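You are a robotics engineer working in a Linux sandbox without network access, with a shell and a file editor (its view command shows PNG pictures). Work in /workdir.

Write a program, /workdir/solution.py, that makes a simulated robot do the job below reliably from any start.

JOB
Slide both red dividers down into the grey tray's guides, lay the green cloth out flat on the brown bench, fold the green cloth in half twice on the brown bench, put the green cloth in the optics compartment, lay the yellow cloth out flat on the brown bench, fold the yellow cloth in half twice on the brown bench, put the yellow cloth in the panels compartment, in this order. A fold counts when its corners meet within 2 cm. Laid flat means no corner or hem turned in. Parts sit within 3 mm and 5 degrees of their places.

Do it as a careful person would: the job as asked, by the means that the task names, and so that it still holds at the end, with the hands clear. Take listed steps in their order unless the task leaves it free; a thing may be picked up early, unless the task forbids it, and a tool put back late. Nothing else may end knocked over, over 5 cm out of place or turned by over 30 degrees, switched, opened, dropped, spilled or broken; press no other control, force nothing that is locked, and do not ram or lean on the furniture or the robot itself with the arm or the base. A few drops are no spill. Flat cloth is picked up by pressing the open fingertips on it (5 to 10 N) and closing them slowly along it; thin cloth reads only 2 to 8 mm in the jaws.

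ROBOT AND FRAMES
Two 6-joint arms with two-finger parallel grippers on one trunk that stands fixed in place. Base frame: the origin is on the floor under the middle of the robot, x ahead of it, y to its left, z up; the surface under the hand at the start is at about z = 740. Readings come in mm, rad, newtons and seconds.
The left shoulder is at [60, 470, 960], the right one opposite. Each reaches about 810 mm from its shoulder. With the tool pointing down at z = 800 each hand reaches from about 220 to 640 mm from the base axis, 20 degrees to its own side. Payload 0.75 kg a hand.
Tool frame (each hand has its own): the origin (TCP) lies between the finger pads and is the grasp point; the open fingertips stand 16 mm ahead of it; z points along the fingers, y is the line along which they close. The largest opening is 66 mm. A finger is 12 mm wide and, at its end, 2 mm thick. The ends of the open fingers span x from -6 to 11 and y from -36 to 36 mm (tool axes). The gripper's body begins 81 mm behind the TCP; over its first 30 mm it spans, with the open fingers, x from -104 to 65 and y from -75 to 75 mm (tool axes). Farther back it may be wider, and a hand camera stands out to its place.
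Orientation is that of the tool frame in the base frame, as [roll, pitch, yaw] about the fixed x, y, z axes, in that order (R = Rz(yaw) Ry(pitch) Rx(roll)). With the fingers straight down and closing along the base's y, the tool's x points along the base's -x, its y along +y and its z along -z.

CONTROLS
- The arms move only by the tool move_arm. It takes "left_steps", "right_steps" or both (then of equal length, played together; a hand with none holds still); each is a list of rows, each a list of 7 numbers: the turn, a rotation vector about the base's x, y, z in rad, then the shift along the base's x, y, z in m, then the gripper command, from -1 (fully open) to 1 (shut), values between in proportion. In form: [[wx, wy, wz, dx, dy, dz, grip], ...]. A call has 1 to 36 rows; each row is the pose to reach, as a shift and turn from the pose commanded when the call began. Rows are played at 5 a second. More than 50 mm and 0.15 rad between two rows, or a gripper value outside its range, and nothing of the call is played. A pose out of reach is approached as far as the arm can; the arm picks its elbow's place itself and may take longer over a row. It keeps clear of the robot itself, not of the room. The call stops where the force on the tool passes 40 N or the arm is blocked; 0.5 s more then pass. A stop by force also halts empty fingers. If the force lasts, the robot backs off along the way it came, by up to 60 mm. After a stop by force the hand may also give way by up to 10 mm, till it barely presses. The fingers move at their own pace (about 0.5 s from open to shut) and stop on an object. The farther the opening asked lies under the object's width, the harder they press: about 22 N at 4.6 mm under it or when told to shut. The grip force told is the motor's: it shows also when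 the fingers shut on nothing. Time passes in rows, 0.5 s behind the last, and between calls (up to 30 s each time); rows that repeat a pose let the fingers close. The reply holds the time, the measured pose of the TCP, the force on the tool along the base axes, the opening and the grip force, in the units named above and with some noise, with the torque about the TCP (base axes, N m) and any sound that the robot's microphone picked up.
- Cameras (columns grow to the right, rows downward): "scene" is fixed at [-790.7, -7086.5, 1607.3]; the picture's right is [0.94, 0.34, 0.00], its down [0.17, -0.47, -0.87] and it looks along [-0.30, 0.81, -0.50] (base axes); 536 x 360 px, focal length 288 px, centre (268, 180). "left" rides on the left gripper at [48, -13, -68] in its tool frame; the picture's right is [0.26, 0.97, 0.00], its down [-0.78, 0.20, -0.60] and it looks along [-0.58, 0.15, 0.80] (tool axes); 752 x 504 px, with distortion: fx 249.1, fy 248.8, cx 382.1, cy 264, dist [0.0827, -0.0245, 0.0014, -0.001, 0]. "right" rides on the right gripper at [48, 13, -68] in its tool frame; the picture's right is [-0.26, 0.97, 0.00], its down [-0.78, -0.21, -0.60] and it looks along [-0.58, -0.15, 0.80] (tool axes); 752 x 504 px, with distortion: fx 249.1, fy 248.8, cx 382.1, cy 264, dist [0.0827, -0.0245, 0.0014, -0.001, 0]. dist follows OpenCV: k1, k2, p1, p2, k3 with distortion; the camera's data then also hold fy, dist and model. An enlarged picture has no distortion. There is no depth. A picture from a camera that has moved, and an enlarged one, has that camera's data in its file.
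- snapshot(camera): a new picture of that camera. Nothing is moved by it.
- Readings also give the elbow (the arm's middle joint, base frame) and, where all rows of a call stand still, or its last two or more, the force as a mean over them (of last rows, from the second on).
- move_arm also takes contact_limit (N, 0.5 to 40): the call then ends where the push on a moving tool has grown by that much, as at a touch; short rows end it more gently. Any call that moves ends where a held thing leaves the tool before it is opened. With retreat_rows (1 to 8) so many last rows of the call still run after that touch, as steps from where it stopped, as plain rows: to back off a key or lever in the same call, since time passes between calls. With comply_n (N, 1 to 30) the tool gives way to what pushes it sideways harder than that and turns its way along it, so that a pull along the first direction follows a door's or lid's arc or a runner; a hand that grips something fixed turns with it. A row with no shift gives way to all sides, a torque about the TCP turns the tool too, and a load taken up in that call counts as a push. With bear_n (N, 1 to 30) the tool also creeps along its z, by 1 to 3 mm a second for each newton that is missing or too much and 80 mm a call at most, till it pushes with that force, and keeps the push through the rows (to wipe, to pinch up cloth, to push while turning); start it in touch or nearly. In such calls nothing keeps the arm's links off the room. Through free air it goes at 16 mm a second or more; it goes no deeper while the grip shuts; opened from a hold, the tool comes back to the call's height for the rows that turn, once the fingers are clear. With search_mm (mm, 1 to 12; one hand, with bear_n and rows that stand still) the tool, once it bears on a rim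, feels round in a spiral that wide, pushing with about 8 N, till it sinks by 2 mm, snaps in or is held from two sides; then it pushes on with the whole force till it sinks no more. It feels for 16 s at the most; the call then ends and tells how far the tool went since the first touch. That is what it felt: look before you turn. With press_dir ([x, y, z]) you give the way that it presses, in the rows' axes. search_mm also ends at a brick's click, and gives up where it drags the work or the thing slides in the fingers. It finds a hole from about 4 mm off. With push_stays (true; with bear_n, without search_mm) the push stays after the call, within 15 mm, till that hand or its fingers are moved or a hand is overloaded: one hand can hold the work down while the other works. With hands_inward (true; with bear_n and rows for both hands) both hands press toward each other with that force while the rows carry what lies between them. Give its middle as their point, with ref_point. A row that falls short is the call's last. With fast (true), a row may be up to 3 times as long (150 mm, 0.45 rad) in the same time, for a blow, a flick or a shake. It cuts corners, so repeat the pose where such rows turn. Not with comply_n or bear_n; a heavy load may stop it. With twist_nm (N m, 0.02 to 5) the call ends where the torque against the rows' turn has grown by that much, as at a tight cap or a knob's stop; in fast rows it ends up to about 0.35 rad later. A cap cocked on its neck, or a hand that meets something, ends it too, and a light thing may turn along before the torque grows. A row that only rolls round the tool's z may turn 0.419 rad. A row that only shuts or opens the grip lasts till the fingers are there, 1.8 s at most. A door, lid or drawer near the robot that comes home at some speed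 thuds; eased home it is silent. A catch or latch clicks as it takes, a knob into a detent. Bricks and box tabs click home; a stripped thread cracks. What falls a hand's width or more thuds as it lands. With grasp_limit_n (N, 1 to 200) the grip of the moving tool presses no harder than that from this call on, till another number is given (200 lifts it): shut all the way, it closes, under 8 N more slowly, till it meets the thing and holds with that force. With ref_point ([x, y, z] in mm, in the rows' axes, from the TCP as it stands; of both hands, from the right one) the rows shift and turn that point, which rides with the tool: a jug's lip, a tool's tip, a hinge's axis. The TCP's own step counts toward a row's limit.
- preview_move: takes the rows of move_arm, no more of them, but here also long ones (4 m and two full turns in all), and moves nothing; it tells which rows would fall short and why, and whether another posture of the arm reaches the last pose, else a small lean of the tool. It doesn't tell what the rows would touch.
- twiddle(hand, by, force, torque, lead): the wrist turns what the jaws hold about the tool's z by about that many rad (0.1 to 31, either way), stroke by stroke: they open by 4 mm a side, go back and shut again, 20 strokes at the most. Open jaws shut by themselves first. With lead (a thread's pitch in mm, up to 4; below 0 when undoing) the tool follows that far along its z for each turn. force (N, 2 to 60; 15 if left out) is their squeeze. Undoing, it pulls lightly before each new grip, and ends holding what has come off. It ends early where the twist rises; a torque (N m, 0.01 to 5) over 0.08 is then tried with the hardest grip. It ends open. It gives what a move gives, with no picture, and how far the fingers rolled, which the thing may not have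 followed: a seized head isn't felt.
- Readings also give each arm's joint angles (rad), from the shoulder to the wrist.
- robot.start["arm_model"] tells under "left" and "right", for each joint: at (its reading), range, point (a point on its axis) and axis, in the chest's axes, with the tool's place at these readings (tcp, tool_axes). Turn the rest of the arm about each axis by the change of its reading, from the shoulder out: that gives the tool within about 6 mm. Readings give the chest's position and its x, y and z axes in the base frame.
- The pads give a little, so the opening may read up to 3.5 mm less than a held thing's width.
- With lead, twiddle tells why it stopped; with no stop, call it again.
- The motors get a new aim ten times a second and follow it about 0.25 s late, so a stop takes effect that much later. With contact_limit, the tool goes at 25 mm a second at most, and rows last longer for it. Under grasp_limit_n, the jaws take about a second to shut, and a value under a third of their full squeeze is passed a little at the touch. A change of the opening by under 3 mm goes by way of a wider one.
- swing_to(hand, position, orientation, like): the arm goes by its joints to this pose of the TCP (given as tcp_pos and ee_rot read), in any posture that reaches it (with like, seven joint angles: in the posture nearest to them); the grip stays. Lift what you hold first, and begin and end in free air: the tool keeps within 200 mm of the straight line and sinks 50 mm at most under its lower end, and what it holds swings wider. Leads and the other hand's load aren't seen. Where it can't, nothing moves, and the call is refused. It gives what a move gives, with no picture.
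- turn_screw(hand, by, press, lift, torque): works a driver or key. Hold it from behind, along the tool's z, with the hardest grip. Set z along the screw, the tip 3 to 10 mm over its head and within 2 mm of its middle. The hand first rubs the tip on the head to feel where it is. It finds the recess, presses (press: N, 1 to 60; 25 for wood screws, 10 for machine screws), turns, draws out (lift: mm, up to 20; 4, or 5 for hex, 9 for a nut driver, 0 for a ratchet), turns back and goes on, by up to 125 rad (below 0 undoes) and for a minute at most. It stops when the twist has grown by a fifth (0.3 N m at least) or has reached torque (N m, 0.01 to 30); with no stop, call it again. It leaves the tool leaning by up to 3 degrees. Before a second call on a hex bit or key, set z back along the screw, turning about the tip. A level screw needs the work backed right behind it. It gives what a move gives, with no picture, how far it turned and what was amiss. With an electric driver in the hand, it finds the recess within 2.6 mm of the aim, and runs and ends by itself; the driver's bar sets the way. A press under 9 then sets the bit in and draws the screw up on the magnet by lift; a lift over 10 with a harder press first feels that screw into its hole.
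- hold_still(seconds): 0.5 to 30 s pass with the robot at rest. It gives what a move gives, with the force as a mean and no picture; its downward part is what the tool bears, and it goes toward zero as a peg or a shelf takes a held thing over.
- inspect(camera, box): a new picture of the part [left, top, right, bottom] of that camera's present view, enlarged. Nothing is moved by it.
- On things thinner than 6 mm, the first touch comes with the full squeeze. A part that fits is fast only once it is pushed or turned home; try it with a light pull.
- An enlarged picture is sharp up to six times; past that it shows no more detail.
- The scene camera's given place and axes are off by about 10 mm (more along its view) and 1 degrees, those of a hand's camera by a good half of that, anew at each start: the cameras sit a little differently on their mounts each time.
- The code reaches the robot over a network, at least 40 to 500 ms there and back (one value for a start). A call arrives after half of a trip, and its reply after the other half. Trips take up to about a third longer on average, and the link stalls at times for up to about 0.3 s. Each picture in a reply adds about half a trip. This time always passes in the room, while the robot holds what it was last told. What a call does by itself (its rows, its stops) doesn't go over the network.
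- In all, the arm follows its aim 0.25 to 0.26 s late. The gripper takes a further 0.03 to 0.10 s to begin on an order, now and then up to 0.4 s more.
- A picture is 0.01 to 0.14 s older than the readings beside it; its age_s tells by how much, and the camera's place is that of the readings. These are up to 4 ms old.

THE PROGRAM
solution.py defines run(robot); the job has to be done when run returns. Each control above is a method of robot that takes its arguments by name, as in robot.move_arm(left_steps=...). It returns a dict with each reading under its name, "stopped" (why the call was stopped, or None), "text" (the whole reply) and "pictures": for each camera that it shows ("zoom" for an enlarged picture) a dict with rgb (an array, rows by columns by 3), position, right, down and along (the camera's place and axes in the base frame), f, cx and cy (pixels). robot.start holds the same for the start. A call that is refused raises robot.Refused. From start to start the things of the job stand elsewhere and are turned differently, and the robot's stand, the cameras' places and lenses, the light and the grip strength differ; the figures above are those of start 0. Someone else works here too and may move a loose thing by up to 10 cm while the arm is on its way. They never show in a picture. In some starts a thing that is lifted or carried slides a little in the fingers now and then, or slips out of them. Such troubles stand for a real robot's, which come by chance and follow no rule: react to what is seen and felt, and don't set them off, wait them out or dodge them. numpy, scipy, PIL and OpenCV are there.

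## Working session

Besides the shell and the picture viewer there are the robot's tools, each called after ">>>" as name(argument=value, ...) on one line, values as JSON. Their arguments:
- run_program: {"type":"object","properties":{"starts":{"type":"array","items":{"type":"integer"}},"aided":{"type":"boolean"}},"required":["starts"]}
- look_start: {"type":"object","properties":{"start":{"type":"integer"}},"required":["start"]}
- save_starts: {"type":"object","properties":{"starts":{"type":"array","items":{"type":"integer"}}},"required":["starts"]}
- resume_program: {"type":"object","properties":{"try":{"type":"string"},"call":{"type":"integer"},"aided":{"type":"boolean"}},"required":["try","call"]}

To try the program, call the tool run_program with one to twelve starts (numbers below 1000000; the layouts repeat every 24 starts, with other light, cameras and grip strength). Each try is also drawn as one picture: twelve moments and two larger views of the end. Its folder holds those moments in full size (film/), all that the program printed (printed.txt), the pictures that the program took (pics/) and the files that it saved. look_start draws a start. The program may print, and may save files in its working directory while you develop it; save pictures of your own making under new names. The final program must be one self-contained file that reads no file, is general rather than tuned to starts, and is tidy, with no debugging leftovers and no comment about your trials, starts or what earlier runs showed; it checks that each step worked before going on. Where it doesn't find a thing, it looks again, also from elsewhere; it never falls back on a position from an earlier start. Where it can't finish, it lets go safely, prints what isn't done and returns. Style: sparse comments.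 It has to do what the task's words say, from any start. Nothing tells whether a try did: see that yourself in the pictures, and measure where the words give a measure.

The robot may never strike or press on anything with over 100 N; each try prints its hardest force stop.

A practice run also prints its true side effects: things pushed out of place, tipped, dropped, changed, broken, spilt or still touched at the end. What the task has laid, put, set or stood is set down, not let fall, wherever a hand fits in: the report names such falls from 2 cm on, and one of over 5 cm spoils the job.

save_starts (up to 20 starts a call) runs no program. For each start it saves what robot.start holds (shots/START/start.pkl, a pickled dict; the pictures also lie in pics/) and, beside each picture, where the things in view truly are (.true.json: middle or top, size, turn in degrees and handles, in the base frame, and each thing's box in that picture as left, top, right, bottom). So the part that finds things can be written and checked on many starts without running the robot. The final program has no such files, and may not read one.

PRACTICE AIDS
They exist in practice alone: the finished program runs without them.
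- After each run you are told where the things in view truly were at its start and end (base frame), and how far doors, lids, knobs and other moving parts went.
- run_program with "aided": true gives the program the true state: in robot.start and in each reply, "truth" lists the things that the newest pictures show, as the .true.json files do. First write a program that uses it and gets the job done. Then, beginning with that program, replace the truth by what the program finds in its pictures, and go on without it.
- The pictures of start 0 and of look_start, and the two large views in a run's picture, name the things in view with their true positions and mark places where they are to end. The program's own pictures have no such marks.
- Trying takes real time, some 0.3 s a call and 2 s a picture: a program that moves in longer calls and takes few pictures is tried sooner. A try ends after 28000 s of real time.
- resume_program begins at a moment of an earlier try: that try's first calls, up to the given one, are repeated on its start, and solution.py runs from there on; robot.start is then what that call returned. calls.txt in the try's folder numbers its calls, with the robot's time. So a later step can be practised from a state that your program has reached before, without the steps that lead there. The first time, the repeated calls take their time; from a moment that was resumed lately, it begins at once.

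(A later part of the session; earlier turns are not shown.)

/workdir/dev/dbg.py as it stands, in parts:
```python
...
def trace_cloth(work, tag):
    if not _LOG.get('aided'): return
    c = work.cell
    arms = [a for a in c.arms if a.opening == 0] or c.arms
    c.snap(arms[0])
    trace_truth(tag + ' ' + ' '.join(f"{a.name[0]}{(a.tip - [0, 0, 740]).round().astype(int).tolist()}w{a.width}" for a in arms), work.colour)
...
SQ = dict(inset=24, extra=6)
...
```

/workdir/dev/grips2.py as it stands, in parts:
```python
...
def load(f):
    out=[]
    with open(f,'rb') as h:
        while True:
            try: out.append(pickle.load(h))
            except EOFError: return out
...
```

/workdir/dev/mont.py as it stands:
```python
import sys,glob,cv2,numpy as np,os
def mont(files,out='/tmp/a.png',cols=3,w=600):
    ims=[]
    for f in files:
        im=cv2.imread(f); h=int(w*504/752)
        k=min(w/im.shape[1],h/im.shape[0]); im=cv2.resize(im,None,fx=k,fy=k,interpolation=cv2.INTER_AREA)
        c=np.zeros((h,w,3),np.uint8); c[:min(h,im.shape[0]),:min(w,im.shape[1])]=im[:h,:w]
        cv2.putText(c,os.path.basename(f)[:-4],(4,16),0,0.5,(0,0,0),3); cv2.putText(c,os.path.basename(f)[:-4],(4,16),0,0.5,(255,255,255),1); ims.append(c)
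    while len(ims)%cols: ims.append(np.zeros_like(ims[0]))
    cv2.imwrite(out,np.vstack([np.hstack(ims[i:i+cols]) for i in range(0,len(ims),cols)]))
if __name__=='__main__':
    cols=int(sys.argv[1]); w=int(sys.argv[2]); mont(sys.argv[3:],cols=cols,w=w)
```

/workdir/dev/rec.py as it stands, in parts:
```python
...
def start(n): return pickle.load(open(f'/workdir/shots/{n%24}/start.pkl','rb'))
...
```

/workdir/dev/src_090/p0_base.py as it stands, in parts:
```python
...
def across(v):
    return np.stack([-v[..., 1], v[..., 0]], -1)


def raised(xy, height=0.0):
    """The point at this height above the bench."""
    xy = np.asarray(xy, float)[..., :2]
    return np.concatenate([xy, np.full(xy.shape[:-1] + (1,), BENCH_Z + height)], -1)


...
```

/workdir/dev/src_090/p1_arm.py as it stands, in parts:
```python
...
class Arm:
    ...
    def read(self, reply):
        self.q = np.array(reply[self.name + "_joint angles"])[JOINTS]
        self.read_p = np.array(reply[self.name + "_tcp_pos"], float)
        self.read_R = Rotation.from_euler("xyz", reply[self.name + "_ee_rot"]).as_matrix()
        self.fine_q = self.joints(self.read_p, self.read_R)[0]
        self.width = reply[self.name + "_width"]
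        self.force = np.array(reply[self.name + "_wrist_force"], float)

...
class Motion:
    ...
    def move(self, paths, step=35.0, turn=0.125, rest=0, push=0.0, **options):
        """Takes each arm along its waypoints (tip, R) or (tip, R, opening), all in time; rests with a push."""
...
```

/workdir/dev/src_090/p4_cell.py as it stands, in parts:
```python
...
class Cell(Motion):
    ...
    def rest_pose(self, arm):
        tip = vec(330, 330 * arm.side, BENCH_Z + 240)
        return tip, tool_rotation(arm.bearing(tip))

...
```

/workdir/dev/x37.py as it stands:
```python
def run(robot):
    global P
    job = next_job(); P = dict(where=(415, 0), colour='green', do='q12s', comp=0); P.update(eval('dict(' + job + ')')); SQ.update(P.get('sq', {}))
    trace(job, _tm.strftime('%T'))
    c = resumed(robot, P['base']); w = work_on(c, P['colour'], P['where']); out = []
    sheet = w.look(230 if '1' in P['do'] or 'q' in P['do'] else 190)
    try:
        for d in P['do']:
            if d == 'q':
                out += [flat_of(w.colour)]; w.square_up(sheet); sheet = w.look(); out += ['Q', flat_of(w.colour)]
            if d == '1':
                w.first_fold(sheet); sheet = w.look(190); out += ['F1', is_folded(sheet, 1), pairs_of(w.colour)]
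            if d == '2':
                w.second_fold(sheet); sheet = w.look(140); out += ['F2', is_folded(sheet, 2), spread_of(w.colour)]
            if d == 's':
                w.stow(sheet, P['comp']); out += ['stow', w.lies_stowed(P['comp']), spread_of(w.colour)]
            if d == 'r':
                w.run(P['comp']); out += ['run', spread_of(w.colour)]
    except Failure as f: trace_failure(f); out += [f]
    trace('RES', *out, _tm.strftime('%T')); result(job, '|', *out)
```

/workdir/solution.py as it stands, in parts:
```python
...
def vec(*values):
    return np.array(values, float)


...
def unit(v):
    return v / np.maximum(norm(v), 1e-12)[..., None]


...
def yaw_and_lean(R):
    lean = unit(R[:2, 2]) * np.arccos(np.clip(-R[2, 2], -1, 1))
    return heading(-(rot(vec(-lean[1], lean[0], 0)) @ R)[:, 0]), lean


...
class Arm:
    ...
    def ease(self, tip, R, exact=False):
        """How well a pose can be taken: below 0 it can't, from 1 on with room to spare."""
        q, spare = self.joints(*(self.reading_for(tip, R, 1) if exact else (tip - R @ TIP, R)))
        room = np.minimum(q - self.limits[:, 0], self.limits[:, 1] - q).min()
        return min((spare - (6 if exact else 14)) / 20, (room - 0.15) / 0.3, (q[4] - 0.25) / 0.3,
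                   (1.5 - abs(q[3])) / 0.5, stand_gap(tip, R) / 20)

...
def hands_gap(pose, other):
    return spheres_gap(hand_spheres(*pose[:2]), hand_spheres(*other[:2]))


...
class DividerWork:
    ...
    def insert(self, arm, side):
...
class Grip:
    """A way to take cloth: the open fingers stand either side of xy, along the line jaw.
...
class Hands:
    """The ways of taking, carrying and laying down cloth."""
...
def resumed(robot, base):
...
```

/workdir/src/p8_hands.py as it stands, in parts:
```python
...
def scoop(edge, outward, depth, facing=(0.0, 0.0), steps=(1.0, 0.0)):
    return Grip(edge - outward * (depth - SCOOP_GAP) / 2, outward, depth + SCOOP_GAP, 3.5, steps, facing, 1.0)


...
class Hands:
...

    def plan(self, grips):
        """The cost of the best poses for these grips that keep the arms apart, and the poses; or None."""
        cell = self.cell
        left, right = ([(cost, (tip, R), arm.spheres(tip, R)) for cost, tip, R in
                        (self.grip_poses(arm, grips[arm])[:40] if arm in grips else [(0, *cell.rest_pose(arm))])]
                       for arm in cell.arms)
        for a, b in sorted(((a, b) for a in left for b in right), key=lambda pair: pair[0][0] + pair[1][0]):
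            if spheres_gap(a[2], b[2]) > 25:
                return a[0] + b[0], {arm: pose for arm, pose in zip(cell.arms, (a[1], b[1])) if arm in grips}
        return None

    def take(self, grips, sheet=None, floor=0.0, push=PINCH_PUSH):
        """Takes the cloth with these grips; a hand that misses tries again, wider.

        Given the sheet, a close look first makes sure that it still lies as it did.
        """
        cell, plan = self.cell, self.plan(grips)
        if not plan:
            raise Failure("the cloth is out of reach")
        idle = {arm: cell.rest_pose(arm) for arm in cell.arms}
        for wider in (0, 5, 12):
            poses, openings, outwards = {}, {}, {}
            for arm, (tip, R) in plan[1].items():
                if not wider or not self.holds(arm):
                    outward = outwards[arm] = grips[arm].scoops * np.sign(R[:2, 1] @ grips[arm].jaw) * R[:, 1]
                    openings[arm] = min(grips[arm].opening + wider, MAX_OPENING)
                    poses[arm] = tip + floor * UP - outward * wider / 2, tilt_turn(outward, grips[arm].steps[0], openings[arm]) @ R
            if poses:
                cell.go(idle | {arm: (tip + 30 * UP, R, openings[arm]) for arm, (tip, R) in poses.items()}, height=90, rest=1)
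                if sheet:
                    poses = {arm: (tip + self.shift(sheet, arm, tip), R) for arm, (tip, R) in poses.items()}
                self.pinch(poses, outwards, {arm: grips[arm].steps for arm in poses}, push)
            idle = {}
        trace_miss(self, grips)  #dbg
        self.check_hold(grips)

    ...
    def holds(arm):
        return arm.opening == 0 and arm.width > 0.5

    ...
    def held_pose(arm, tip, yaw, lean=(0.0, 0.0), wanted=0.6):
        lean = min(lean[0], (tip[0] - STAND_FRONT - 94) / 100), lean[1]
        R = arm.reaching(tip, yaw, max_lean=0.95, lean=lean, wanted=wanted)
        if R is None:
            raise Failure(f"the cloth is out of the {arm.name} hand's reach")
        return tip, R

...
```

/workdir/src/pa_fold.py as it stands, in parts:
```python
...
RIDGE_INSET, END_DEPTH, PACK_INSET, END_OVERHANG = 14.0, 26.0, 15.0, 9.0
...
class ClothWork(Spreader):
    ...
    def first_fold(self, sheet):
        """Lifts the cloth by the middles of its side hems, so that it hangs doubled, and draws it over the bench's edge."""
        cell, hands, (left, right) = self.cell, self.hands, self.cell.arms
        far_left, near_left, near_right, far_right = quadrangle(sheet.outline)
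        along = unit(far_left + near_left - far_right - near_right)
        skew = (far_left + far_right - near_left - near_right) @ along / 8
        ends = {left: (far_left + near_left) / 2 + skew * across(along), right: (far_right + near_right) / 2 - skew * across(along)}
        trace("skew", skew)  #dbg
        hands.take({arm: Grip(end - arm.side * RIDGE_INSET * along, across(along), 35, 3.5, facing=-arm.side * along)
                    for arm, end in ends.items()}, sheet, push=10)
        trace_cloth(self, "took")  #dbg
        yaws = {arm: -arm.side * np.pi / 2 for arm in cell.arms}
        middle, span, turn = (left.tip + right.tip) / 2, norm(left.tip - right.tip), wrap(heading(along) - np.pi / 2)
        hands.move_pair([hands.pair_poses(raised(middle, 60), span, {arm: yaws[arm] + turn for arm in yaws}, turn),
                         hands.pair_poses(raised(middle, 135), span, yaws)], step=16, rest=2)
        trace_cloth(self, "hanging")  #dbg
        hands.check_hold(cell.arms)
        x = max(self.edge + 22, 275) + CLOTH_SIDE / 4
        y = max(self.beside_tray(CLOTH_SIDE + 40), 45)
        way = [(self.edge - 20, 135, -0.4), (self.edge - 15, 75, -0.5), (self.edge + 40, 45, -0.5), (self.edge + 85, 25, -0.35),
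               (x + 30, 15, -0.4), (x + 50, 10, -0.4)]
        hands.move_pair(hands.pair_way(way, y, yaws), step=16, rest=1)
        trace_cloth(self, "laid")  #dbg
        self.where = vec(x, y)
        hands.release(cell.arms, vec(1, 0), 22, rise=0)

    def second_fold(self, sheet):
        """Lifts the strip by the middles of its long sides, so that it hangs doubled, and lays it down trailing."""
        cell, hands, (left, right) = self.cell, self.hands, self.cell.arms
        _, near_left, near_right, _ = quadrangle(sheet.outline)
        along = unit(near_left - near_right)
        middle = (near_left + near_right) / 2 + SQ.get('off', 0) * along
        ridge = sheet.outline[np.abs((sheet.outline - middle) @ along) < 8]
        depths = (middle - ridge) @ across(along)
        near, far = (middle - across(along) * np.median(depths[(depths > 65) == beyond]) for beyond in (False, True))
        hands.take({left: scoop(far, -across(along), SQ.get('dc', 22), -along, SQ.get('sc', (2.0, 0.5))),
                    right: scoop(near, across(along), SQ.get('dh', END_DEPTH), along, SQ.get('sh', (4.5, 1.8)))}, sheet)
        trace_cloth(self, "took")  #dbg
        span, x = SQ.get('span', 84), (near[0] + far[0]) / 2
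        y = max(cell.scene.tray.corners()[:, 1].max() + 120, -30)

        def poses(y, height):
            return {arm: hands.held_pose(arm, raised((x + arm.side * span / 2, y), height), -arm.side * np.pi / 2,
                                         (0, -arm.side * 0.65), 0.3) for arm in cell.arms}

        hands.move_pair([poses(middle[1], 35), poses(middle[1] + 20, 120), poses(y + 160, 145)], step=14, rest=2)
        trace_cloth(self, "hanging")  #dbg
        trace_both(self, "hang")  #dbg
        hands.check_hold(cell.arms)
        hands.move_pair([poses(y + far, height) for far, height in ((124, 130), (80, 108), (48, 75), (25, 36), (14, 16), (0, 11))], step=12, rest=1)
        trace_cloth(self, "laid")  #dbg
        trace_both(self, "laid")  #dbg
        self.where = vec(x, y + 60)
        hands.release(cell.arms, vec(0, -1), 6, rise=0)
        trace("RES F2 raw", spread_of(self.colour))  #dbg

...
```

View /tmp/a.png

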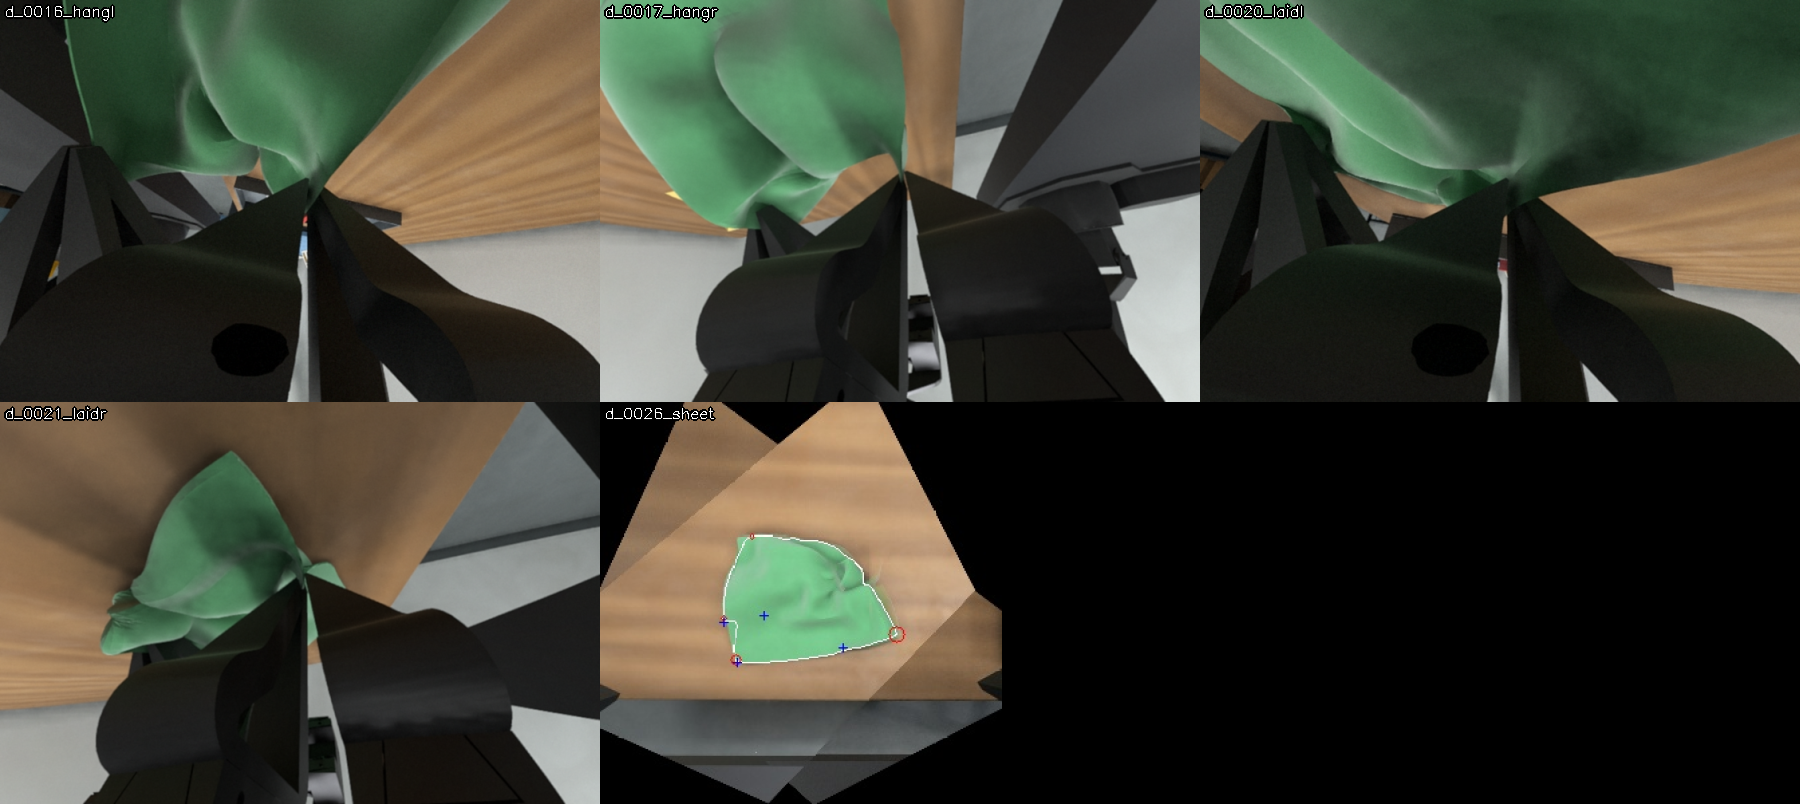

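```bash
cd /workdir; printf "base='064_start3',do='2',where=(342,50),sq=dict(dh=36,dc=18,span=80)\n" > dev/queue.txt; grep -h "RES F1" runs/090_*/out.txt | cut -c1-80; for r in runs/0[6-9]*; do grep -B0 -A12 -h "RES F1" $r/out.txt 2>/dev/null | grep -E "closed|took \[" | head -4 | cut -c1-100 | sed "s|^|$r |"; done | head -40
```

```text
[832s c488 r1482] RES F1 L[9, 5, 3] R[-2, -5, 0]
[1131s c642 r2111] RES F1 L[1, 2, 2] R[1, 4, 7]
[471s c249 r637] RES F1 L[0, 3, 2] R[3, 1, 4]
[774s c402 r1273] RES F1 L[3, 1, 2] R[-4, 9, 1]
[751s c383 r1371] RES F1 L[2, -3, 2] R[-1, -1, 3]
[1062s c536 r1969] RES F1 L[2, -8, 7] R[2, -5, 2]
[1258s c644 r2342] RES F1 L[0, -10, 7] R[1, -6, 1]
runs/064_start1 [458s c244 r776] closed [([1.6, -3.3, 1.7], 0.0)]
runs/064_start1 [460s c245 r779] took [('r', 0.0, -3, 0.12)]
runs/064_start1 [469s c251 r792] closed [([2.1, -9.9, 2.6], 4.6)]
runs/064_start1 [471s c252 r796] took [('r', 1.6, -3, 0.1)]
runs/064_start3 [335s c198 r534] closed [([5.5, -1.5, 3.0], 6.1)]
runs/064_start3 [336s c199 r539] took [('r', 1.8, 8, 0.12)]
runs/064_start3 [621s c351 r1150] closed [([2.9, -2.4, 2.1], 4.9)]
runs/064_start3 [622s c352 r1154] took [('r', 2.0, 4, 0.12)]
runs/064_start9 [590s c265 r1020] closed [([0.7, -21.8, 2.7], 6.0)]
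runs/064_start9 [592s c266 r1024] took [('r', 1.6, -3, 0.12)]
runs/064_start9 [922s c418 r1700] closed [([1.1, -7.1, 2.6], 4.4)]
runs/064_start9 [924s c419 r1704] took [('r', 1.6, -10, 0.12)]
runs/066_start1 [459s c25 r635] closed [([-0.6, 1.6, 4.5], 1.8)]
runs/066_start1 [460s c26 r640] took [('r', 1.8, 0, 0.3)]
runs/067_start3 [338s c28 r512] closed [([1.7, 0.6, 3.4], 2.3)]
runs/067_start3 [339s c29 r516] took [('r', 2.3, 0, 0.3)]
runs/079_start1 [455s c27 r97] closed [([-8.5, -5.0, 5.1], 1.4)]
runs/079_start1 [456s c28 r103] took [('l', 1.2, -20, 0.46)]
runs/080_start1 [452s c27 r66] closed [([-3.2, -13.2, 3.2], 14.5)]
runs/080_start1 [454s c28 r73] took [('l', 1.8, -3, 0.12)]
runs/081_start12 [420s c36 r115] closed [([-1.4, -3.5, 2.1], 8.8)]
runs/081_start12 [421s c37 r120] took [('l', 2.1, -179, 0.12)]
runs/082_start3 [332s c27 r94] closed [([-3.6, -1.5, 1.9], 0.0)]
runs/082_start3 [335s c29 r103] took [('l', 0.0, 0, 0.19)]
runs/082_start3 [343s c34 r126] closed [([-1.7, -4.8, 4.9], 3.8)]
runs/082_start3 [344s c35 r132] took [('l', 1.8, 0, 0.18)]
runs/087_start1 [455s c28 r69] closed [([-4.0, -3.1, 3.3], 4.6)]
runs/087_start1 [457s c29 r73] took [('l', 1.8, 0, 0.13)]
runs/087_start1 [501s c49 r164] closed [([-1.0, 0.3, 2.5], 2.5)]
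runs/087_start1 [502s c50 r168] took [('r', 2.5, 140, 0.15)]
runs/089_start1 [480s c42 r197] closed [([-2.6, -1.7, 4.6], 4.1)]
runs/089_start1 [482s c43 r208] took [('l', 2.1, -1, 0.13)]
runs/089_start1 [723s c167 r1007] closed [([-4.9, -1.9, 3.2], 9.4)]
runs/089_start1 [725s c168 r1012] took [('l', 2.3, 0, 0.13)]
runs/090_start11 [844s c495 r1501] closed [([0.7, -0.5, 6.5], 2.3)]
runs/090_start11 [846s c496 r1505] took [('l', 2.3, 0, 0.13)]
runs/090_start11 [1143s c649 r2126] closed [([-3.8, -3.5, 6.7], 3.5)]
runs/090_start11 [1145s c650 r2129] took [('l', 2.0, 1, 0.13)]
runs/090_start4 [482s c254 r649] closed [([-3.0, -7.6, 6.0], 3.6)]
runs/090_start4 [483s c255 r652] took [('l', 1.9, 1, 0.13)]
```

>>> resume_program(try="091_start3", call=196, aided=true)

```text
start 3: the program ran to its end; ended at 357 s after 11 calls; force stops 0; side effects: optics cloth is still touched; picture: runs/093_start3/film.png
truly, at the start (base frame, mm): divider middle [328.0, -45.0, 762.0], turned 97.0 degrees; divider middle [509.0, -60.0, 762.0], turned -122.0 degrees; green cloth middle [331.0, 352.0, 758.0], its own corners [[328.0, 333.0, 740.0], [302.0, 270.0, 762.0], [346.0, 247.0, 746.0], [390.0, 421.0, 741.0]], 29% lying open; brown bench top [585.0, 0.0, 740.0], turned -90.0 degrees; optics compartment top [365.0, -310.0, 744.0], turned -90.0 degrees; yellow cloth middle [601.0, 262.0, 758.0], its own corners [[512.0, 333.0, 741.0], [565.0, 268.0, 741.0], [595.0, 176.0, 741.0], [687.0, 203.0, 745.0]], 23% lying open; panels compartment top [589.0, -310.0, 744.0], turned -90.0 degrees; cloth tray middle [477.0, -310.0, 757.0], turned -90.0 degrees
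truly, at the end (base frame, mm): divider middle [497.0, -310.0, 766.0], turned 90.0 degrees; divider middle [455.0, -310.0, 766.0], turned -90.0 degrees; green cloth middle [345.0, 51.0, 745.0], its own corners [[280.0, -74.0, 742.0], [282.0, -65.0, 750.0], [275.0, 168.0, 741.0], [295.0, 176.0, 741.0]], 44% lying open; brown bench top [585.0, 0.0, 740.0], turned -90.0 degrees; cloth tray middle [476.0, -310.0, 757.0], turned -90.0 degrees
```

```bash
cd /workdir; cut -c1-230 runs/093_start3/out.txt | tail -n +4 | head -60;  python dev/mont.py 3 600 runs/093_start3/d_*{hang,laid}* $(ls runs/093_start3/d_*sheet* | tail -1)
```

```text
[347s c5 r5] motion [-1.84  0.  ] -0.82 0.45 56
[347s c6 r6] motion [-1.32  0.  ] -0.06 0.26 50
[357s c11 r22] closed [([4.5, 2.6, 3.5], 2.0), ([-7.1, 3.6, 5.0], 1.3)]
[357s c11 r22] FAIL the hands would meet < second_fold take pinch move
[357s c11 r22] RES the hands would meet 07:16:01[ WARN:0@0.009] global loadsave.cpp:275 findDecoder imread_('runs/093_start3/d_*hang*'): can't open/read file: check file path/integrity
Traceback (most recent call last):
  File "/workdir/dev/mont.py", line 12, in <module>
    cols=int(sys.argv[1]); w=int(sys.argv[2]); mont(sys.argv[3:],cols=cols,w=w)
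                                               ~~~~^^^^^^^^^^^^^^^^^^^^^^^^^^^^
  File "/workdir/dev/mont.py", line 6, in mont
    k=min(w/im.shape[1],h/im.shape[0]); im=cv2.resize(im,None,fx=k,fy=k,interpolation=cv2.INTER_AREA)
            ^^^^^^^^
AttributeError: 'NoneType' object has no attribute 'shape'
```

View /tmp/a.png

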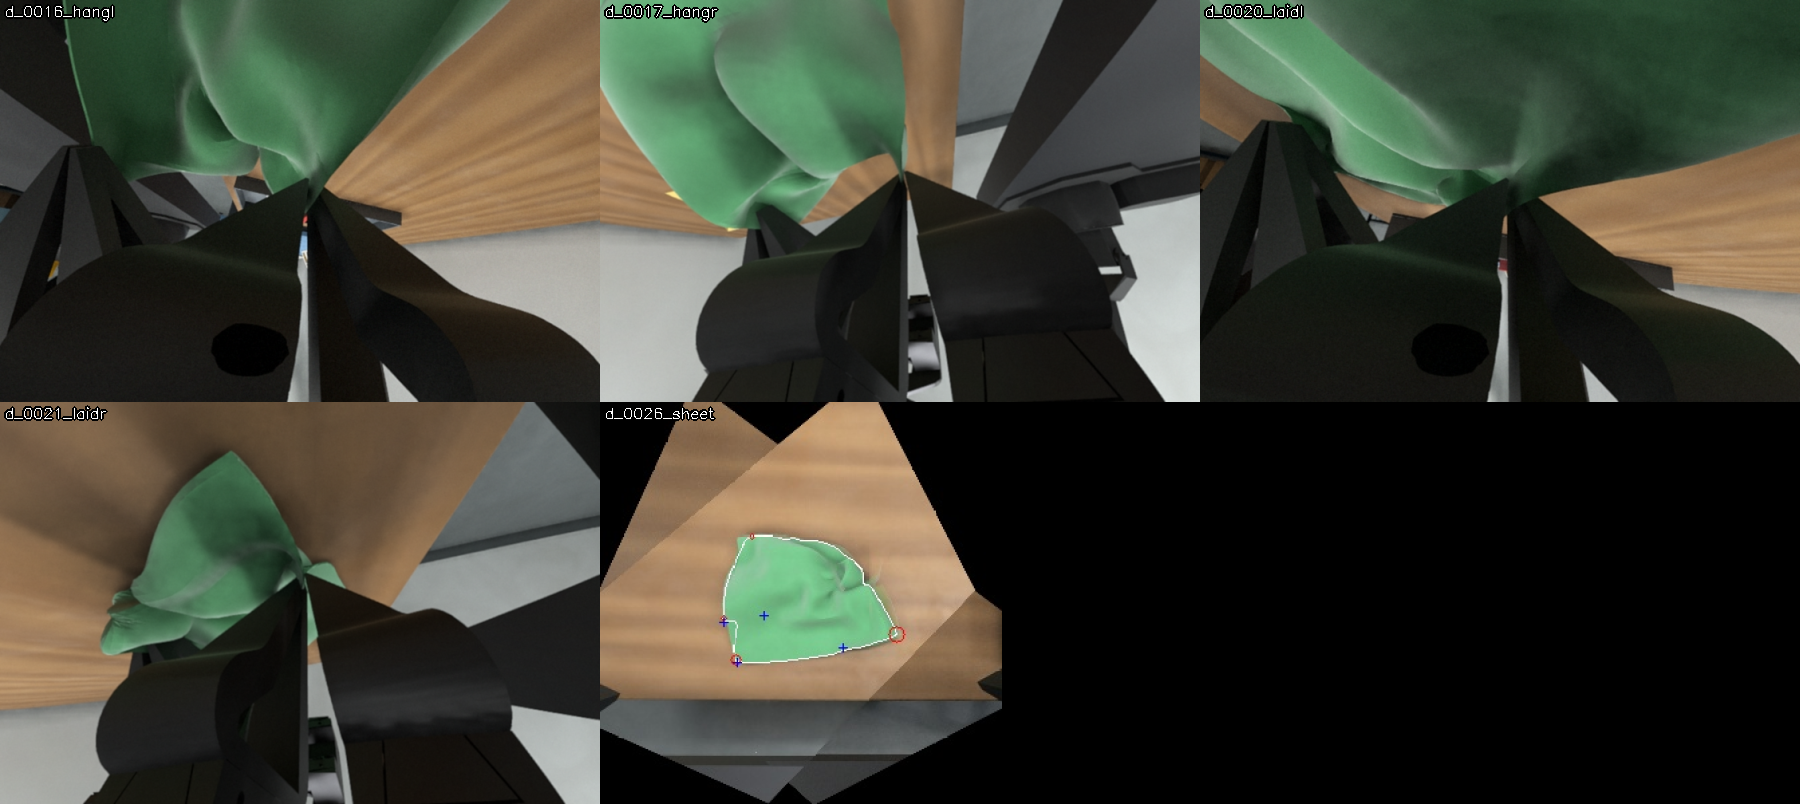

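```bash
cd /workdir; python - <<'E'
s=open('src/p8_hands.py').read()
s=s.replace("""if arm in grips else [(0, *cell.rest_pose(arm))])]""","""if arm in grips else [(0, *self.idle_pose(arm))])]""")
s=s.replace("""        idle = {arm: cell.rest_pose(arm) for arm in cell.arms}
        for wider""","""        idle = {arm: self.idle_pose(arm) for arm in cell.arms}
        for wider""")
s=s.replace("""    def plan(self, grips):""","""    def idle_pose(self, arm):
        return arm.pose if self.holds(arm) else self.cell.rest_pose(arm)

    def plan(self, grips):""")
open('src/p8_hands.py','w').write(s)
s=open('src/pa_fold.py').read()
a=s.index("        hands.take({left: scoop(far"); b=s.index('        trace_cloth(self, "took")  #dbg\n        span')
s=s[:a]+"""        hands.take({right: scoop(near, across(along), SQ.get('dh', END_DEPTH), along, SQ.get('sh', (4.5, 1.8)))}, sheet)
        trace_cloth(self, "took")  #dbg
        cell.move({right: [hands.held_pose(right, raised(near - 14 * across(along), 14), np.pi / 2, (0.1, 0.75), 0.3)]})
        hands.take({left: scoop(far, -across(along), SQ.get('dc', 22), -along, SQ.get('sc', (2.0, 0.5)))}, sheet)
"""+s[b:]
open('src/pa_fold.py','w').write(s)
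E
python dev/build.py dev/x37.py; printf "base='064_start3',do='2',where=(342,50),sq=dict(dh=30,dc=18,span=84)\n" > dev/queue.txt
cat > dev/f2.sh <<'E'
#!/bin/bash
r=$(ls -td /workdir/runs/*_start* | head -1); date; echo $r
cut -c1-${1:-200} $r/out.txt | grep -v " motion " | tail -n +4 | head -${2:-40}
python /workdir/dev/mont.py 3 600 $(ls $r/d_*{hang,laid,close,miss}* 2>/dev/null) $(ls $r/d_*sheet* | tail -${3:-1})
E
chmod +x dev/f2.sh
```

```text
built 2424 lines
```

>>> resume_program(try="091_start3", call=196, aided=true)

```text
start 3: the program ran to its end; ended at 391 s after 35 calls; force stops 0; side effects: none; picture: runs/094_start3/film.png
truly, at the start (base frame, mm): divider middle [328.0, -45.0, 762.0], turned 97.0 degrees; divider middle [509.0, -60.0, 762.0], turned -122.0 degrees; green cloth middle [331.0, 352.0, 758.0], its own corners [[328.0, 333.0, 740.0], [302.0, 270.0, 762.0], [346.0, 247.0, 746.0], [390.0, 421.0, 741.0]], 29% lying open; brown bench top [585.0, 0.0, 740.0], turned -90.0 degrees; optics compartment top [365.0, -310.0, 744.0], turned -90.0 degrees; yellow cloth middle [601.0, 262.0, 758.0], its own corners [[512.0, 333.0, 741.0], [565.0, 268.0, 741.0], [595.0, 176.0, 741.0], [687.0, 203.0, 745.0]], 23% lying open; panels compartment top [589.0, -310.0, 744.0], turned -90.0 degrees; cloth tray middle [477.0, -310.0, 757.0], turned -90.0 degrees
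truly, at the end (base frame, mm): divider middle [497.0, -310.0, 766.0], turned 90.0 degrees; divider middle [455.0, -310.0, 766.0], turned -90.0 degrees; green cloth middle [367.0, 13.0, 749.0], its own corners [[428.0, 71.0, 742.0], [293.0, 13.0, 741.0], [278.0, 85.0, 742.0], [408.0, 113.0, 742.0]], 33% lying open; brown bench top [585.0, 0.0, 740.0], turned -90.0 degrees; yellow cloth middle [675.0, 375.0, 754.0], its own corners [[615.0, 362.0, 757.0], [650.0, 387.0, 744.0], [655.0, 353.0, 741.0], [716.0, 284.0, 742.0]], 26% lying open; panels compartment top [588.0, -310.0, 744.0], turned -90.0 degrees
```

```bash
cd /workdir; dev/f2.sh
```

```text
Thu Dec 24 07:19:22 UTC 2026
/workdir/runs/094_start3
[356s c10 r15] closed [([-9.8, 3.1, 2.4], 1.3)]
[357s c11 r18] took [('r', 1.1, 91, 0.19)]
[357s c12 r19] took r[314, 43, 14]w1.1 [[275, -80, 3], [278, -73, 8], [274, 155, 2], [298, 168, 3]] 0.46 29.0
[370s c20 r45] closed [([2.1, 5.4, 3.7], 1.6)]
[371s c21 r48] took [('l', 1.6, -88, 0.6)]
[371s c22 r49] took l[384, 49, 19]w1.6 r[288, 51, 13]w1.1 [[284, -82, 2], [277, -74, 11], [286, 174, 2], [314, 175, 2]] 0.46 36.0
[375s c24 r58] hanging l[381, 127, 148]w1.6 r[299, 129, 151]w1.1 [[427, 90, 1], [290, 101, 45], [298, 204, 47], [418, 177, 14]] 0.24 160.0
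[381s c28 r75] laid l[380, -29, 13]w1.6 r[298, -28, 9]w1.1 [[424, 77, 3], [288, 21, 1], [277, 92, 2], [405, 118, 1]] 0.32 40.0
[386s c32 r86] RES F2 raw max 152 pairs [45. 72.] open 0.32 top 40.0
[391s c35 r90] look green area 0.316 sure 1.00 sides [164. 149. 156. 135.] gaps [ 9.1  6.1 12.2 30.7] [[431, 96], [269, 76], [289, -71], [441, -38]]
[391s c35 r90]    truth [[425, 67, 2], [290, 9, 1], [275, 81, 2], [405, 109, 2]] 0.33 36.0
[391s c35 r90] RES F2 False max 152 pairs [47. 74.] open 0.33 top 36.0 07:19:05
```

```bash
cd /workdir; cat > /tmp/t.py <<'E'
import sys,pickle; sys.path.insert(0,'/workdir')
import os; os.environ['TRACE']='/dev/stdout'
from solution import *
import solution as S
class R: pass
r=R(); r.start=pickle.load(open('/workdir/shots/3/start.pkl','rb'))
os.chdir('/tmp'); c=resumed(r,'064_start3'); h=Hands(c); L,Rr=c.arms
print(np.degrees(L.limits).round().tolist(), L.links)
def show(P): return [(int(np.degrees(yaw_and_lean(R)[0])),yaw_and_lean(R)[1].round(2).tolist(),round(float(a.ease(t,R)),1)) for a,(t,R) in P.items()], int(hands_gap(*P.values()))
for xn in (275,307):
  for ys in (20,45):
   for fl,fr in ((1,1),(1,-1)):
    N,F=vec(xn,ys-130),vec(xn+130,ys-130); on,of=unit(vec(-1,-1)),unit(vec(1,-1))
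    p=h.plan({L: Grip(F-15*of,across(of),40,3,facing=fl*of), Rr: Grip(N-15*on,across(on),40,3,facing=-fr*on)})
    print(xn,ys,fr,p and (round(p[0],2),show(p[1])))
  for y,z,sh in ((-75,20,0),(-45,60,0.1),(5,90,0.35),(55,95,0.6),(100,66,0.85),(135,39,1),(165,13,1)):
    for y0 in (45,-135):
     try:
      P={L: h.held_pose(L, raised((xn+120, y), z), np.radians(-45+90*sh),(0, -0.5), 0.3), Rr: h.held_pose(Rr, raised((xn+10, y), z), np.radians(y0-90*sh),(0, 0.5), 0.3)}
      print('  ',y,z,show(P))
     except Failure as f: print('  ',y,z,f)
E
python /tmp/t.py; head -3 dev/x2[5-9].py dev/x3[0-6].py | cut -c1-160 | head -60
```

```text
[[-175.0, 175.0], [-104.0, 70.0], [2.0, 178.0], [-175.0, 175.0], [-105.0, 126.0], [-175.0, 175.0]] [305.83 299.98 199.75]
275 20 1 None
275 20 -1 None
275 45 1 None
275 45 -1 None
   -75 20 ([(-45, [0.03, -0.54], 0.4), (45, [-0.0, 0.5], 0.4)], -25)
   -75 20 ([(-45, [0.03, -0.54], 0.4), (-135, [-0.0, 0.5], 0.3)], 4)
   -45 60 ([(-36, [-0.0, -0.5], 0.8), (36, [-0.0, 0.5], 0.7)], -27)
   -45 60 ([(-36, [-0.0, -0.5], 0.8), (-144, [0.02, 0.54], 0.4)], 10)
   5 90 ([(-13, [-0.0, -0.5], 1.4), (13, [-0.0, 0.5], 1.0)], -9)
   5 90 ([(-13, [-0.0, -0.5], 1.4), (-166, [-0.0, 0.5], 0.5)], 18)
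   55 95 ([(9, [-0.0, -0.5], 1.6), (-9, [-0.0, 0.5], 1.3)], 18)
   55 95 ([(9, [-0.0, -0.5], 1.6), (171, [-0.0, 0.5], 0.4)], 20)
   100 66 ([(31, [-0.0, -0.5], 1.3), (-31, [-0.0, 0.5], 1.0)], 8)
   100 66 ([(31, [-0.0, -0.5], 1.3), (148, [-0.0, 0.5], 0.9)], 8)
   135 39 ([(45, [-0.0, -0.5], 1.2), (-45, [-0.0, 0.5], 0.5)], 3)
   135 39 ([(45, [-0.0, -0.5], 1.2), (135, [-0.0, 0.5], 0.5)], 3)
   165 13 ([(45, [-0.0, -0.5], 1.0), (-45, [0.08, 0.74], 0.3)], 27)
   165 13 ([(45, [-0.0, -0.5], 1.0), (135, [0.08, 0.74], 0.3)], 27)
307 20 1 None
307 20 -1 None
307 45 1 None
307 45 -1 None
   -75 20 ([(-45, [0.11, -0.67], 0.3), (45, [-0.0, 0.5], 0.6)], -14)
   -75 20 ([(-45, [0.11, -0.67], 0.3), (-135, [-0.0, 0.5], 0.5)], 6)
   -45 60 ([(-36, [-0.0, -0.5], 0.5), (36, [-0.0, 0.5], 0.9)], -27)
   -45 60 ([(-36, [-0.0, -0.5], 0.5), (-144, [0.03, 0.54], 0.6)], 10)
   5 90 ([(-13, [-0.0, -0.5], 1.1), (13, [-0.0, 0.5], 1.2)], -9)
   5 90 ([(-13, [-0.0, -0.5], 1.1), (-166, [-0.0, 0.5], 0.5)], 18)
   55 95 ([(9, [-0.0, -0.5], 1.5), (-9, [-0.0, 0.5], 1.4)], 18)
   55 95 ([(9, [-0.0, -0.5], 1.5), (171, [-0.0, 0.5], 1.4)], 20)
   100 66 ([(31, [-0.0, -0.5], 1.6), (-31, [-0.0, 0.5], 0.8)], 8)
   100 66 ([(31, [-0.0, -0.5], 1.6), (148, [-0.0, 0.5], 0.8)], 8)
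   135 39 ([(45, [-0.0, -0.5], 1.4), (-45, [0.02, 0.55], 0.4)], 8)
   135 39 ([(45, [-0.0, -0.5], 1.4), (135, [0.02, 0.55], 0.4)], 8)
   165 13 ([(45, [-0.0, -0.5], 1.2), (-45, [0.11, 0.78], 0.2)], 31)
   165 13 ([(45, [-0.0, -0.5], 1.2), (135, [0.11, 0.78], 0.2)], 31)
==> dev/x25.py <==
def now(c):
    c.snap(c.left); t=true_cloth('green'); return t[0]-[0,0,740]
def side(c,tag):

==> dev/x26.py <==
def run(robot):
    c=resumed(robot,'040_start4'); w=work_on(c,'green',(400,0)); h=w.hands; L,R=c.arms
    for arm,xy,yaw,lean in ((L,(480,100),-np.pi/2,.15),(R,(480,-100),np.pi/2,.3),(R,(345,-70),0.,0.),(L,(345,70),0.,0.),(R,(400,-10),np.pi/2,.15),(R,(345,-70),n

==> dev/x27.py <==
MOST_LAYS=12
def now(c,colour):
    c.snap(c.left); t=true_cloth(colour); return t[0]-[0,0,740]

==> dev/x28.py <==
def run(robot):
    c=resumed(robot,'054_start4'); w=work_on(c,'green',(360,0)); _LOG['watch']=1
    sheet=w.look(190); trace('RES F1',spread_of(w.colour))

==> dev/x29.py <==
def run(robot):
    global PACK_DEPTH,PACK_STEPS,PACK_OVERHANG
    k,PACK_DEPTH,PACK_STEPS,PACK_OVERHANG=job=eval(next_job()); trace('JOB',job)

==> dev/x30.py <==
def run(robot):
    c=resumed(robot,'054_start4'); w=work_on(c,'green',(338,0)); h=w.hands; arm=c.right
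    while open('/workdir/dev/queue.txt').read().strip():

==> dev/x31.py <==
def run(robot):
    c=Cell(robot); n=[0]
    def prev(goals):

==> dev/x32.py <==
MOST_STEPS = 26

==> dev/x33.py <==
def ridge_fold(w, sheet, P):
    cell, hands = w.cell, w.hands
    fl, nl, nr, fr = quadrangle(sheet.outline)

==> dev/x34.py <==
def f2_corner(w, sheet, P):
    cell, (watcher, arm) = w.cell, w.cell.arms; hands = w.hands
    fl, nl, nr, fr = quadrangle(sheet.outline)

==> dev/x35.py <==
def run(robot):
    job = next_job(); P = dict(push=7, d=26, st=(4., 4.), sh=0.5, where=(345, 0), colour='green', tilt=0.3, kind='scoop', ins=15, op=38); P.update(eval('dict(' 
    globals()['PINCH_PUSH'] = P['push']; globals()['MOST_TILT'] = P['tilt']

==> dev/x36.py <==
def strip_y(w):
    left = w.cell.left; x = w.edge + 22 + CLOTH_SIDE / 4
    return left.shoulder[1] - np.sqrt(P['reach'] ** 2 - (x - left.shoulder[0]) ** 2) + CLOTH_SIDE / 2 - 9
```

```bash
cd /workdir; cut -c1-260 dev/results.txt | tail -50; cat dev/x34.py | head -50; cat dev/x35.py
```

```text
019_start0 inside=22,opening=28 | w [0.0, 1.9] pinch shift near [[5, 3], [5, -11]] held-hand [[159, -159, 5], [1, -12, -4]] near shift [[24, 6], [-18, -4]] top-hand [[162, -158, 10], [12, -15, 11]] top-low [[174, -175, 9], [38, -3, 10]] 0.57 35.0
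020_start0 inside=22,opening=28 MISS [0.0, 1.9] None
021_start0 inside=27,opening=40 | w [2.2, 1.9] pinch shift near [[9, 1], [13, -10]] held-hand [[15, 9, -2], [1, -13, -3]] near shift [[0, -3], [9, -10]] top-hand [[15, 4, 14], [26, -14, 7]] top-low [[59, -5, 9], [30, 4, 6]] 0.44 19.0
022_start0 inside=22,opening=28,bear=7 MISS [0.0, 1.9] None
023_start0 inside=15,opening=20,aside=10 MISS [0.0, 0.0] None
024_start0 inside=8,opening=24,aside=10,tilt=0.06 MISS [1.5, 0.0] None
025_start0 inside=9,aside=9,slant=0.785,opening=34,turn=-1.57,mirror=0.8 MISS [0.7, 1.5] None
026_start0 opening=50 MISS the way is out of the left arm's reach [1.9, 1.9] None
027_start0 opening=50 | F1 [[-4, -25, 13], [35, -24, 17]] [133, 264, 106, 273] 0.47 23.0 | F2 [[64, -41, 7], [-56, 113, -2], [-50, -30, -2], [41, -41, -3]] [124, 136, 128, 217] 0.29 52.0
028_start0 L=dict(at=0.6,inside=14,opening=44,tilt=0.05,follow=1),R=dict(at=0.5,inside=14,opening=44,tilt=0.05,follow=0) | w [1.9, 2.6] moved [[0, 21, 46], [-6, -36, 43], [2, -37, 58], [-12, -9, 2]] None
029_start0 L=dict(at='corner',inside=26,opening=44,slant=0),R=dict(at='foldcorner',inside=18,opening=44,slant=0) | w [2.2, 0.0] moved [[1, 14, -15], [-2, 9, 35], [-2, -7, 54], [-5, 17, 0]] None
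030_start0 push=14,L=dict(at=0.6,inside=16,opening=50,slant=0),R=dict(at='fold',inside=10,opening=50,slant=0) | w [3.3, 1.9] moved [[-41, 2, -17], [-27, -1, 16], [-50, -5, 15], [-20, 6, 0]] None
031_start0 d1=24 FAIL the hands would meet
032_start0 aside=22 | F1 [[25, -6, -6], [17, 4, 3]] [145, 251, 135, 271] 0.52 17.0 FAIL the cloth is out of the right hand's reach
--- x35
074_start1 base='064_start1' | l w1.6 z[4, 58] apart 58 | r w1.8 z[1, 76] apart 90
075_start1 base='064_start1',push=14 | l w0.0 z[1, 8] apart 8 | r w0.0 z[1, 8] apart 11
077_start1 base='064_start1',push=12,st=(8.,6.),tilt=0.5 | l w1.6 z[4, 58] apart 62 | r w0.0 z[1, 9] apart 12
078_start1 base='064_start1',push=10,kind='tip' | l w2.1 z[80, 82] apart 4 | r w1.6 z[82, 95] apart 31
--- x36
079_start1 base='064_start1' | F1 False L[5, 6, 8] R[4, 11, 8] the hands would meet
080_start1 base='064_start1' | F1 True L[-4, 1, 5] R[5, 6, 8] F2 True max 24 pairs [4. 8.] open 0.26 top 33.0
081_start12 base='064_start12' | F1 True L[-3, -3, 0] R[0, 7, 4] F2 True max 8 pairs [3. 3.] open 0.27 top 18.0
082_start3 base='064_start3' | F1 False L[0, 10, 2] R[4, 20, 7] F2 True max 24 pairs [ 7. 11.] open 0.27 top 23.0
083_start12 base='064_start12',do='s',where=(312,80) | stow False max 99 pairs [ 6. 29.] open 0.25 top 46.0
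084_start12 base='064_start12',do='s',where=(312,80),mode='low' | stow False max 21 pairs [6. 9.] open 0.26 top 39.0
085_start12 base='064_start12',do='s',where=(312,80),at='N' | stow True max 127 pairs [10. 43.] open 0.25 top 36.0
087_start1 base='064_start1',do='12s' | F1 True L[-1, 11, 4] R[1, 12, 8] F2 True max 24 pairs [ 2. 10.] open 0.27 top 22.0 stow False max 12 pairs [3. 6.] open 0.24 top 37.0
088_start3 base='064_start3',do='q12s',comp=1 | dt 18 z [1, 13, 8, 1] open 0.99 top 13.0 Q dt 4 z [1, 11, 8, 1] open 0.99 top 11.0 F1 True L[0, 4, 1] R[3, 13, 5] F2 True max 16 pairs [4. 5.] open 0.27 top 21.0 stow False max 10 pairs [4. 5.] open 0.26 top 38.0
089_start1 base='064_start1',do='r',comp=1 | run max 20 pairs [ 7. 10.] open 0.22 top 36.0
091_start3 base='064_start3',do='12' | F1 True L[-19, -5, 5] R[5, 0, 8] the hands would meet
092_start3 base='064_start3',do='2',where=(342,50) | F2 False max 136 pairs [46. 48.] open 0.31 top 37.0
093_start3 base='064_start3',do='2',where=(342,50),sq=dict(dh=36,dc=18,span=80) | the hands would meet
094_start3 base='064_start3',do='2',where=(342,50),sq=dict(dh=30,dc=18,span=84) | F2 False max 152 pairs [47. 74.] open 0.33 top 36.0
def f2_corner(w, sheet, P):
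    cell, (watcher, arm) = w.cell, w.cell.arms; hands = w.hands
    fl, nl, nr, fr = quadrangle(sheet.outline)
    outward = unit(nr - nl); near = unit(nr + nl - fr - fl); d = unit(outward + near); d2 = unit(near - outward)
    grips = {arm: Grip(nr - P['ins'] * d, across(d), P['op'], 3.5)}
    goals = {arm: nl - P['land'] * d2}
    if P['two']:
        g = scoop(fr - 22 * outward, -near, 22, outward, steps=(2., 1.)) if P['two'] == 1 else Grip(fr - 16 * outward + 14 * near, outward, 30, 0.5)
        grips[watcher] = g; goals[watcher] = fl + 16 * outward + 16 * near
    hands.take(grips, sheet)
    trace_cloth(w, 'took')
    if P['two']:
        w.turn_over(goals, nl - nr, 0.0, 13, lambda: goals)
        w.where = (fl + nl) / 2 + 65 * outward; return
    goal = goals[arm]; end, other_end = (nr + fr) / 2, (nl + fl) / 2
    draw = next(d for d in range(0, 250, 10) if norm(goal + d * outward - arm.shoulder[:2]) < 590) * outward
    cell.move({arm: [(raised(arm.tip, 40), arm.pose[1]), (raised(arm.tip[:2] + draw, 40), arm.pose[1])],
               watcher: [cell.viewpoint(watcher, raised(other_end + draw), height=300, back=200)]}, step=12, rest=1)
    trace_cloth(w, f"drawn {draw}")
    def measured(shift):
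        view = cell.snap(watcher, ring(other_end + shift, 120))
        moved, misfit = sheet.motion_seen([view], other_end, 100, [10, 10, 0.1], shift)
        w.where = moved(other_end + outward * CLOTH_SIDE / 4)
        return moved
    moved = measured(draw)
    w.turn_over({arm: moved(goal)}, moved(goal) - moved(nr - P['ins'] * d), 0.0, 13, lambda: {arm: measured(moved(other_end) - other_end)(goal)})

def f2_press(w, sheet, P):
    cell, hands, arm = w.cell, w.hands, w.cell.right
    fl, nl, nr, fr = quadrangle(sheet.outline)
    outward = unit(nr - nl); near = unit(nr + nl - fr - fl)
    for push, op, ins in P['tries']:
        globals()['PINCH_PUSH'] = push
        try: hands.take({arm: Grip((nl + nr) / 2 - ins * near, outward, op, 3.5)})
        except Failure as f: trace_failure(f)
        cell.move({arm: [(raised(arm.tip, 55), arm.pose[1])]}, step=12, rest=1)
        trace_cloth(w, f'RES {push} {op} {ins}')
        cell.move({arm: [(raised(arm.tip, 10), arm.pose[1])]}, step=12, rest=1)
        cell.move({arm: [(raised(arm.tip, 3), arm.pose[1], 10), (raised(arm.tip, 2), arm.pose[1], 60), (raised(arm.tip, 50), arm.pose[1], 60)]}, step=5, rest=1)
        trace_cloth(w, 'back')

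def run(robot):
    job = next_job(); P = dict(push=7, ins=15, op=38, land=8, two=0, where=(345, 0), colour='green', kind='corner'); P.update(eval('dict(' + job + ')'))
    globals()['PINCH_PUSH'] = P['push']
    trace(job, _tm.strftime('%T'))
    c = resumed(robot, P['base']); w = work_on(c, P['colour'], P['where']); w.hands.smooth_here = lambda *a: None
    sheet = w.look(190)
    try: {'corner': f2_corner, 'press': f2_press, 'old': lambda w, s, P: w.second_fold(s)}[P['kind']](w, sheet, P)
    except Failure as f: trace_failure(f); w.put_down()
    sheet = w.look(150); trace('RES F2', is_folded(sheet, 2), spread_of(w.colour), _tm.strftime('%T'))
def run(robot):
    job = next_job(); P = dict(push=7, d=26, st=(4., 4.), sh=0.5, where=(345, 0), colour='green', tilt=0.3, kind='scoop', ins=15, op=38); P.update(eval('dict(' + job + ')'))
    globals()['PINCH_PUSH'] = P['push']; globals()['MOST_TILT'] = P['tilt']
    trace(job, _tm.strftime('%T'))
    c = resumed(robot, P['base']); w = work_on(c, P['colour'], P['where']); h = w.hands
    sheet = w.look(190); fl, nl, nr, fr = quadrangle(sheet.outline); t0 = true_cloth(w.colour)[0] - [0, 0, 740]
    grips, twos = {}, {}
    for arm, n_, f_ in ((c.left, nl, fl), (c.right, nr, fr)):
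        out = unit(nl + fl - nr - fr) * arm.side
        edge, _ = sheet.edge(norm(sheet.outline - (n_ + P['sh'] * (f_ - n_))).argmin())
        d = unit(out + unit(n_ - f_))
        grips[arm] = scoop(edge, out, P['d'], steps=P['st']) if P['kind'] == 'scoop' else Grip(n_ - P['ins'] * d, across(d), P['op'], 3.5)
        two = np.argsort(norm(t0[:, :2] - n_))[:2]; twos[arm] = two[np.argsort(t0[two, 2])]
    h.holds = lambda a: True
    h.take(grips)
    c.move({a: [(raised(a.tip[:2] - vec(-8, 20 * a.side), 75), a.pose[1])] for a in grips}, step=20, rest=1)
    c.snap(c.left); t = true_cloth(w.colour)[0] - [0, 0, 740]
    out = ' | '.join(f"{a.name[0]} w{a.width} z{I(t[twos[a], 2])} apart {I(norm(t[twos[a][0]] - t[twos[a][1]]))}" for a in grips)
    trace('RES', out, _tm.strftime('%T')); result(job, '|', out)
```

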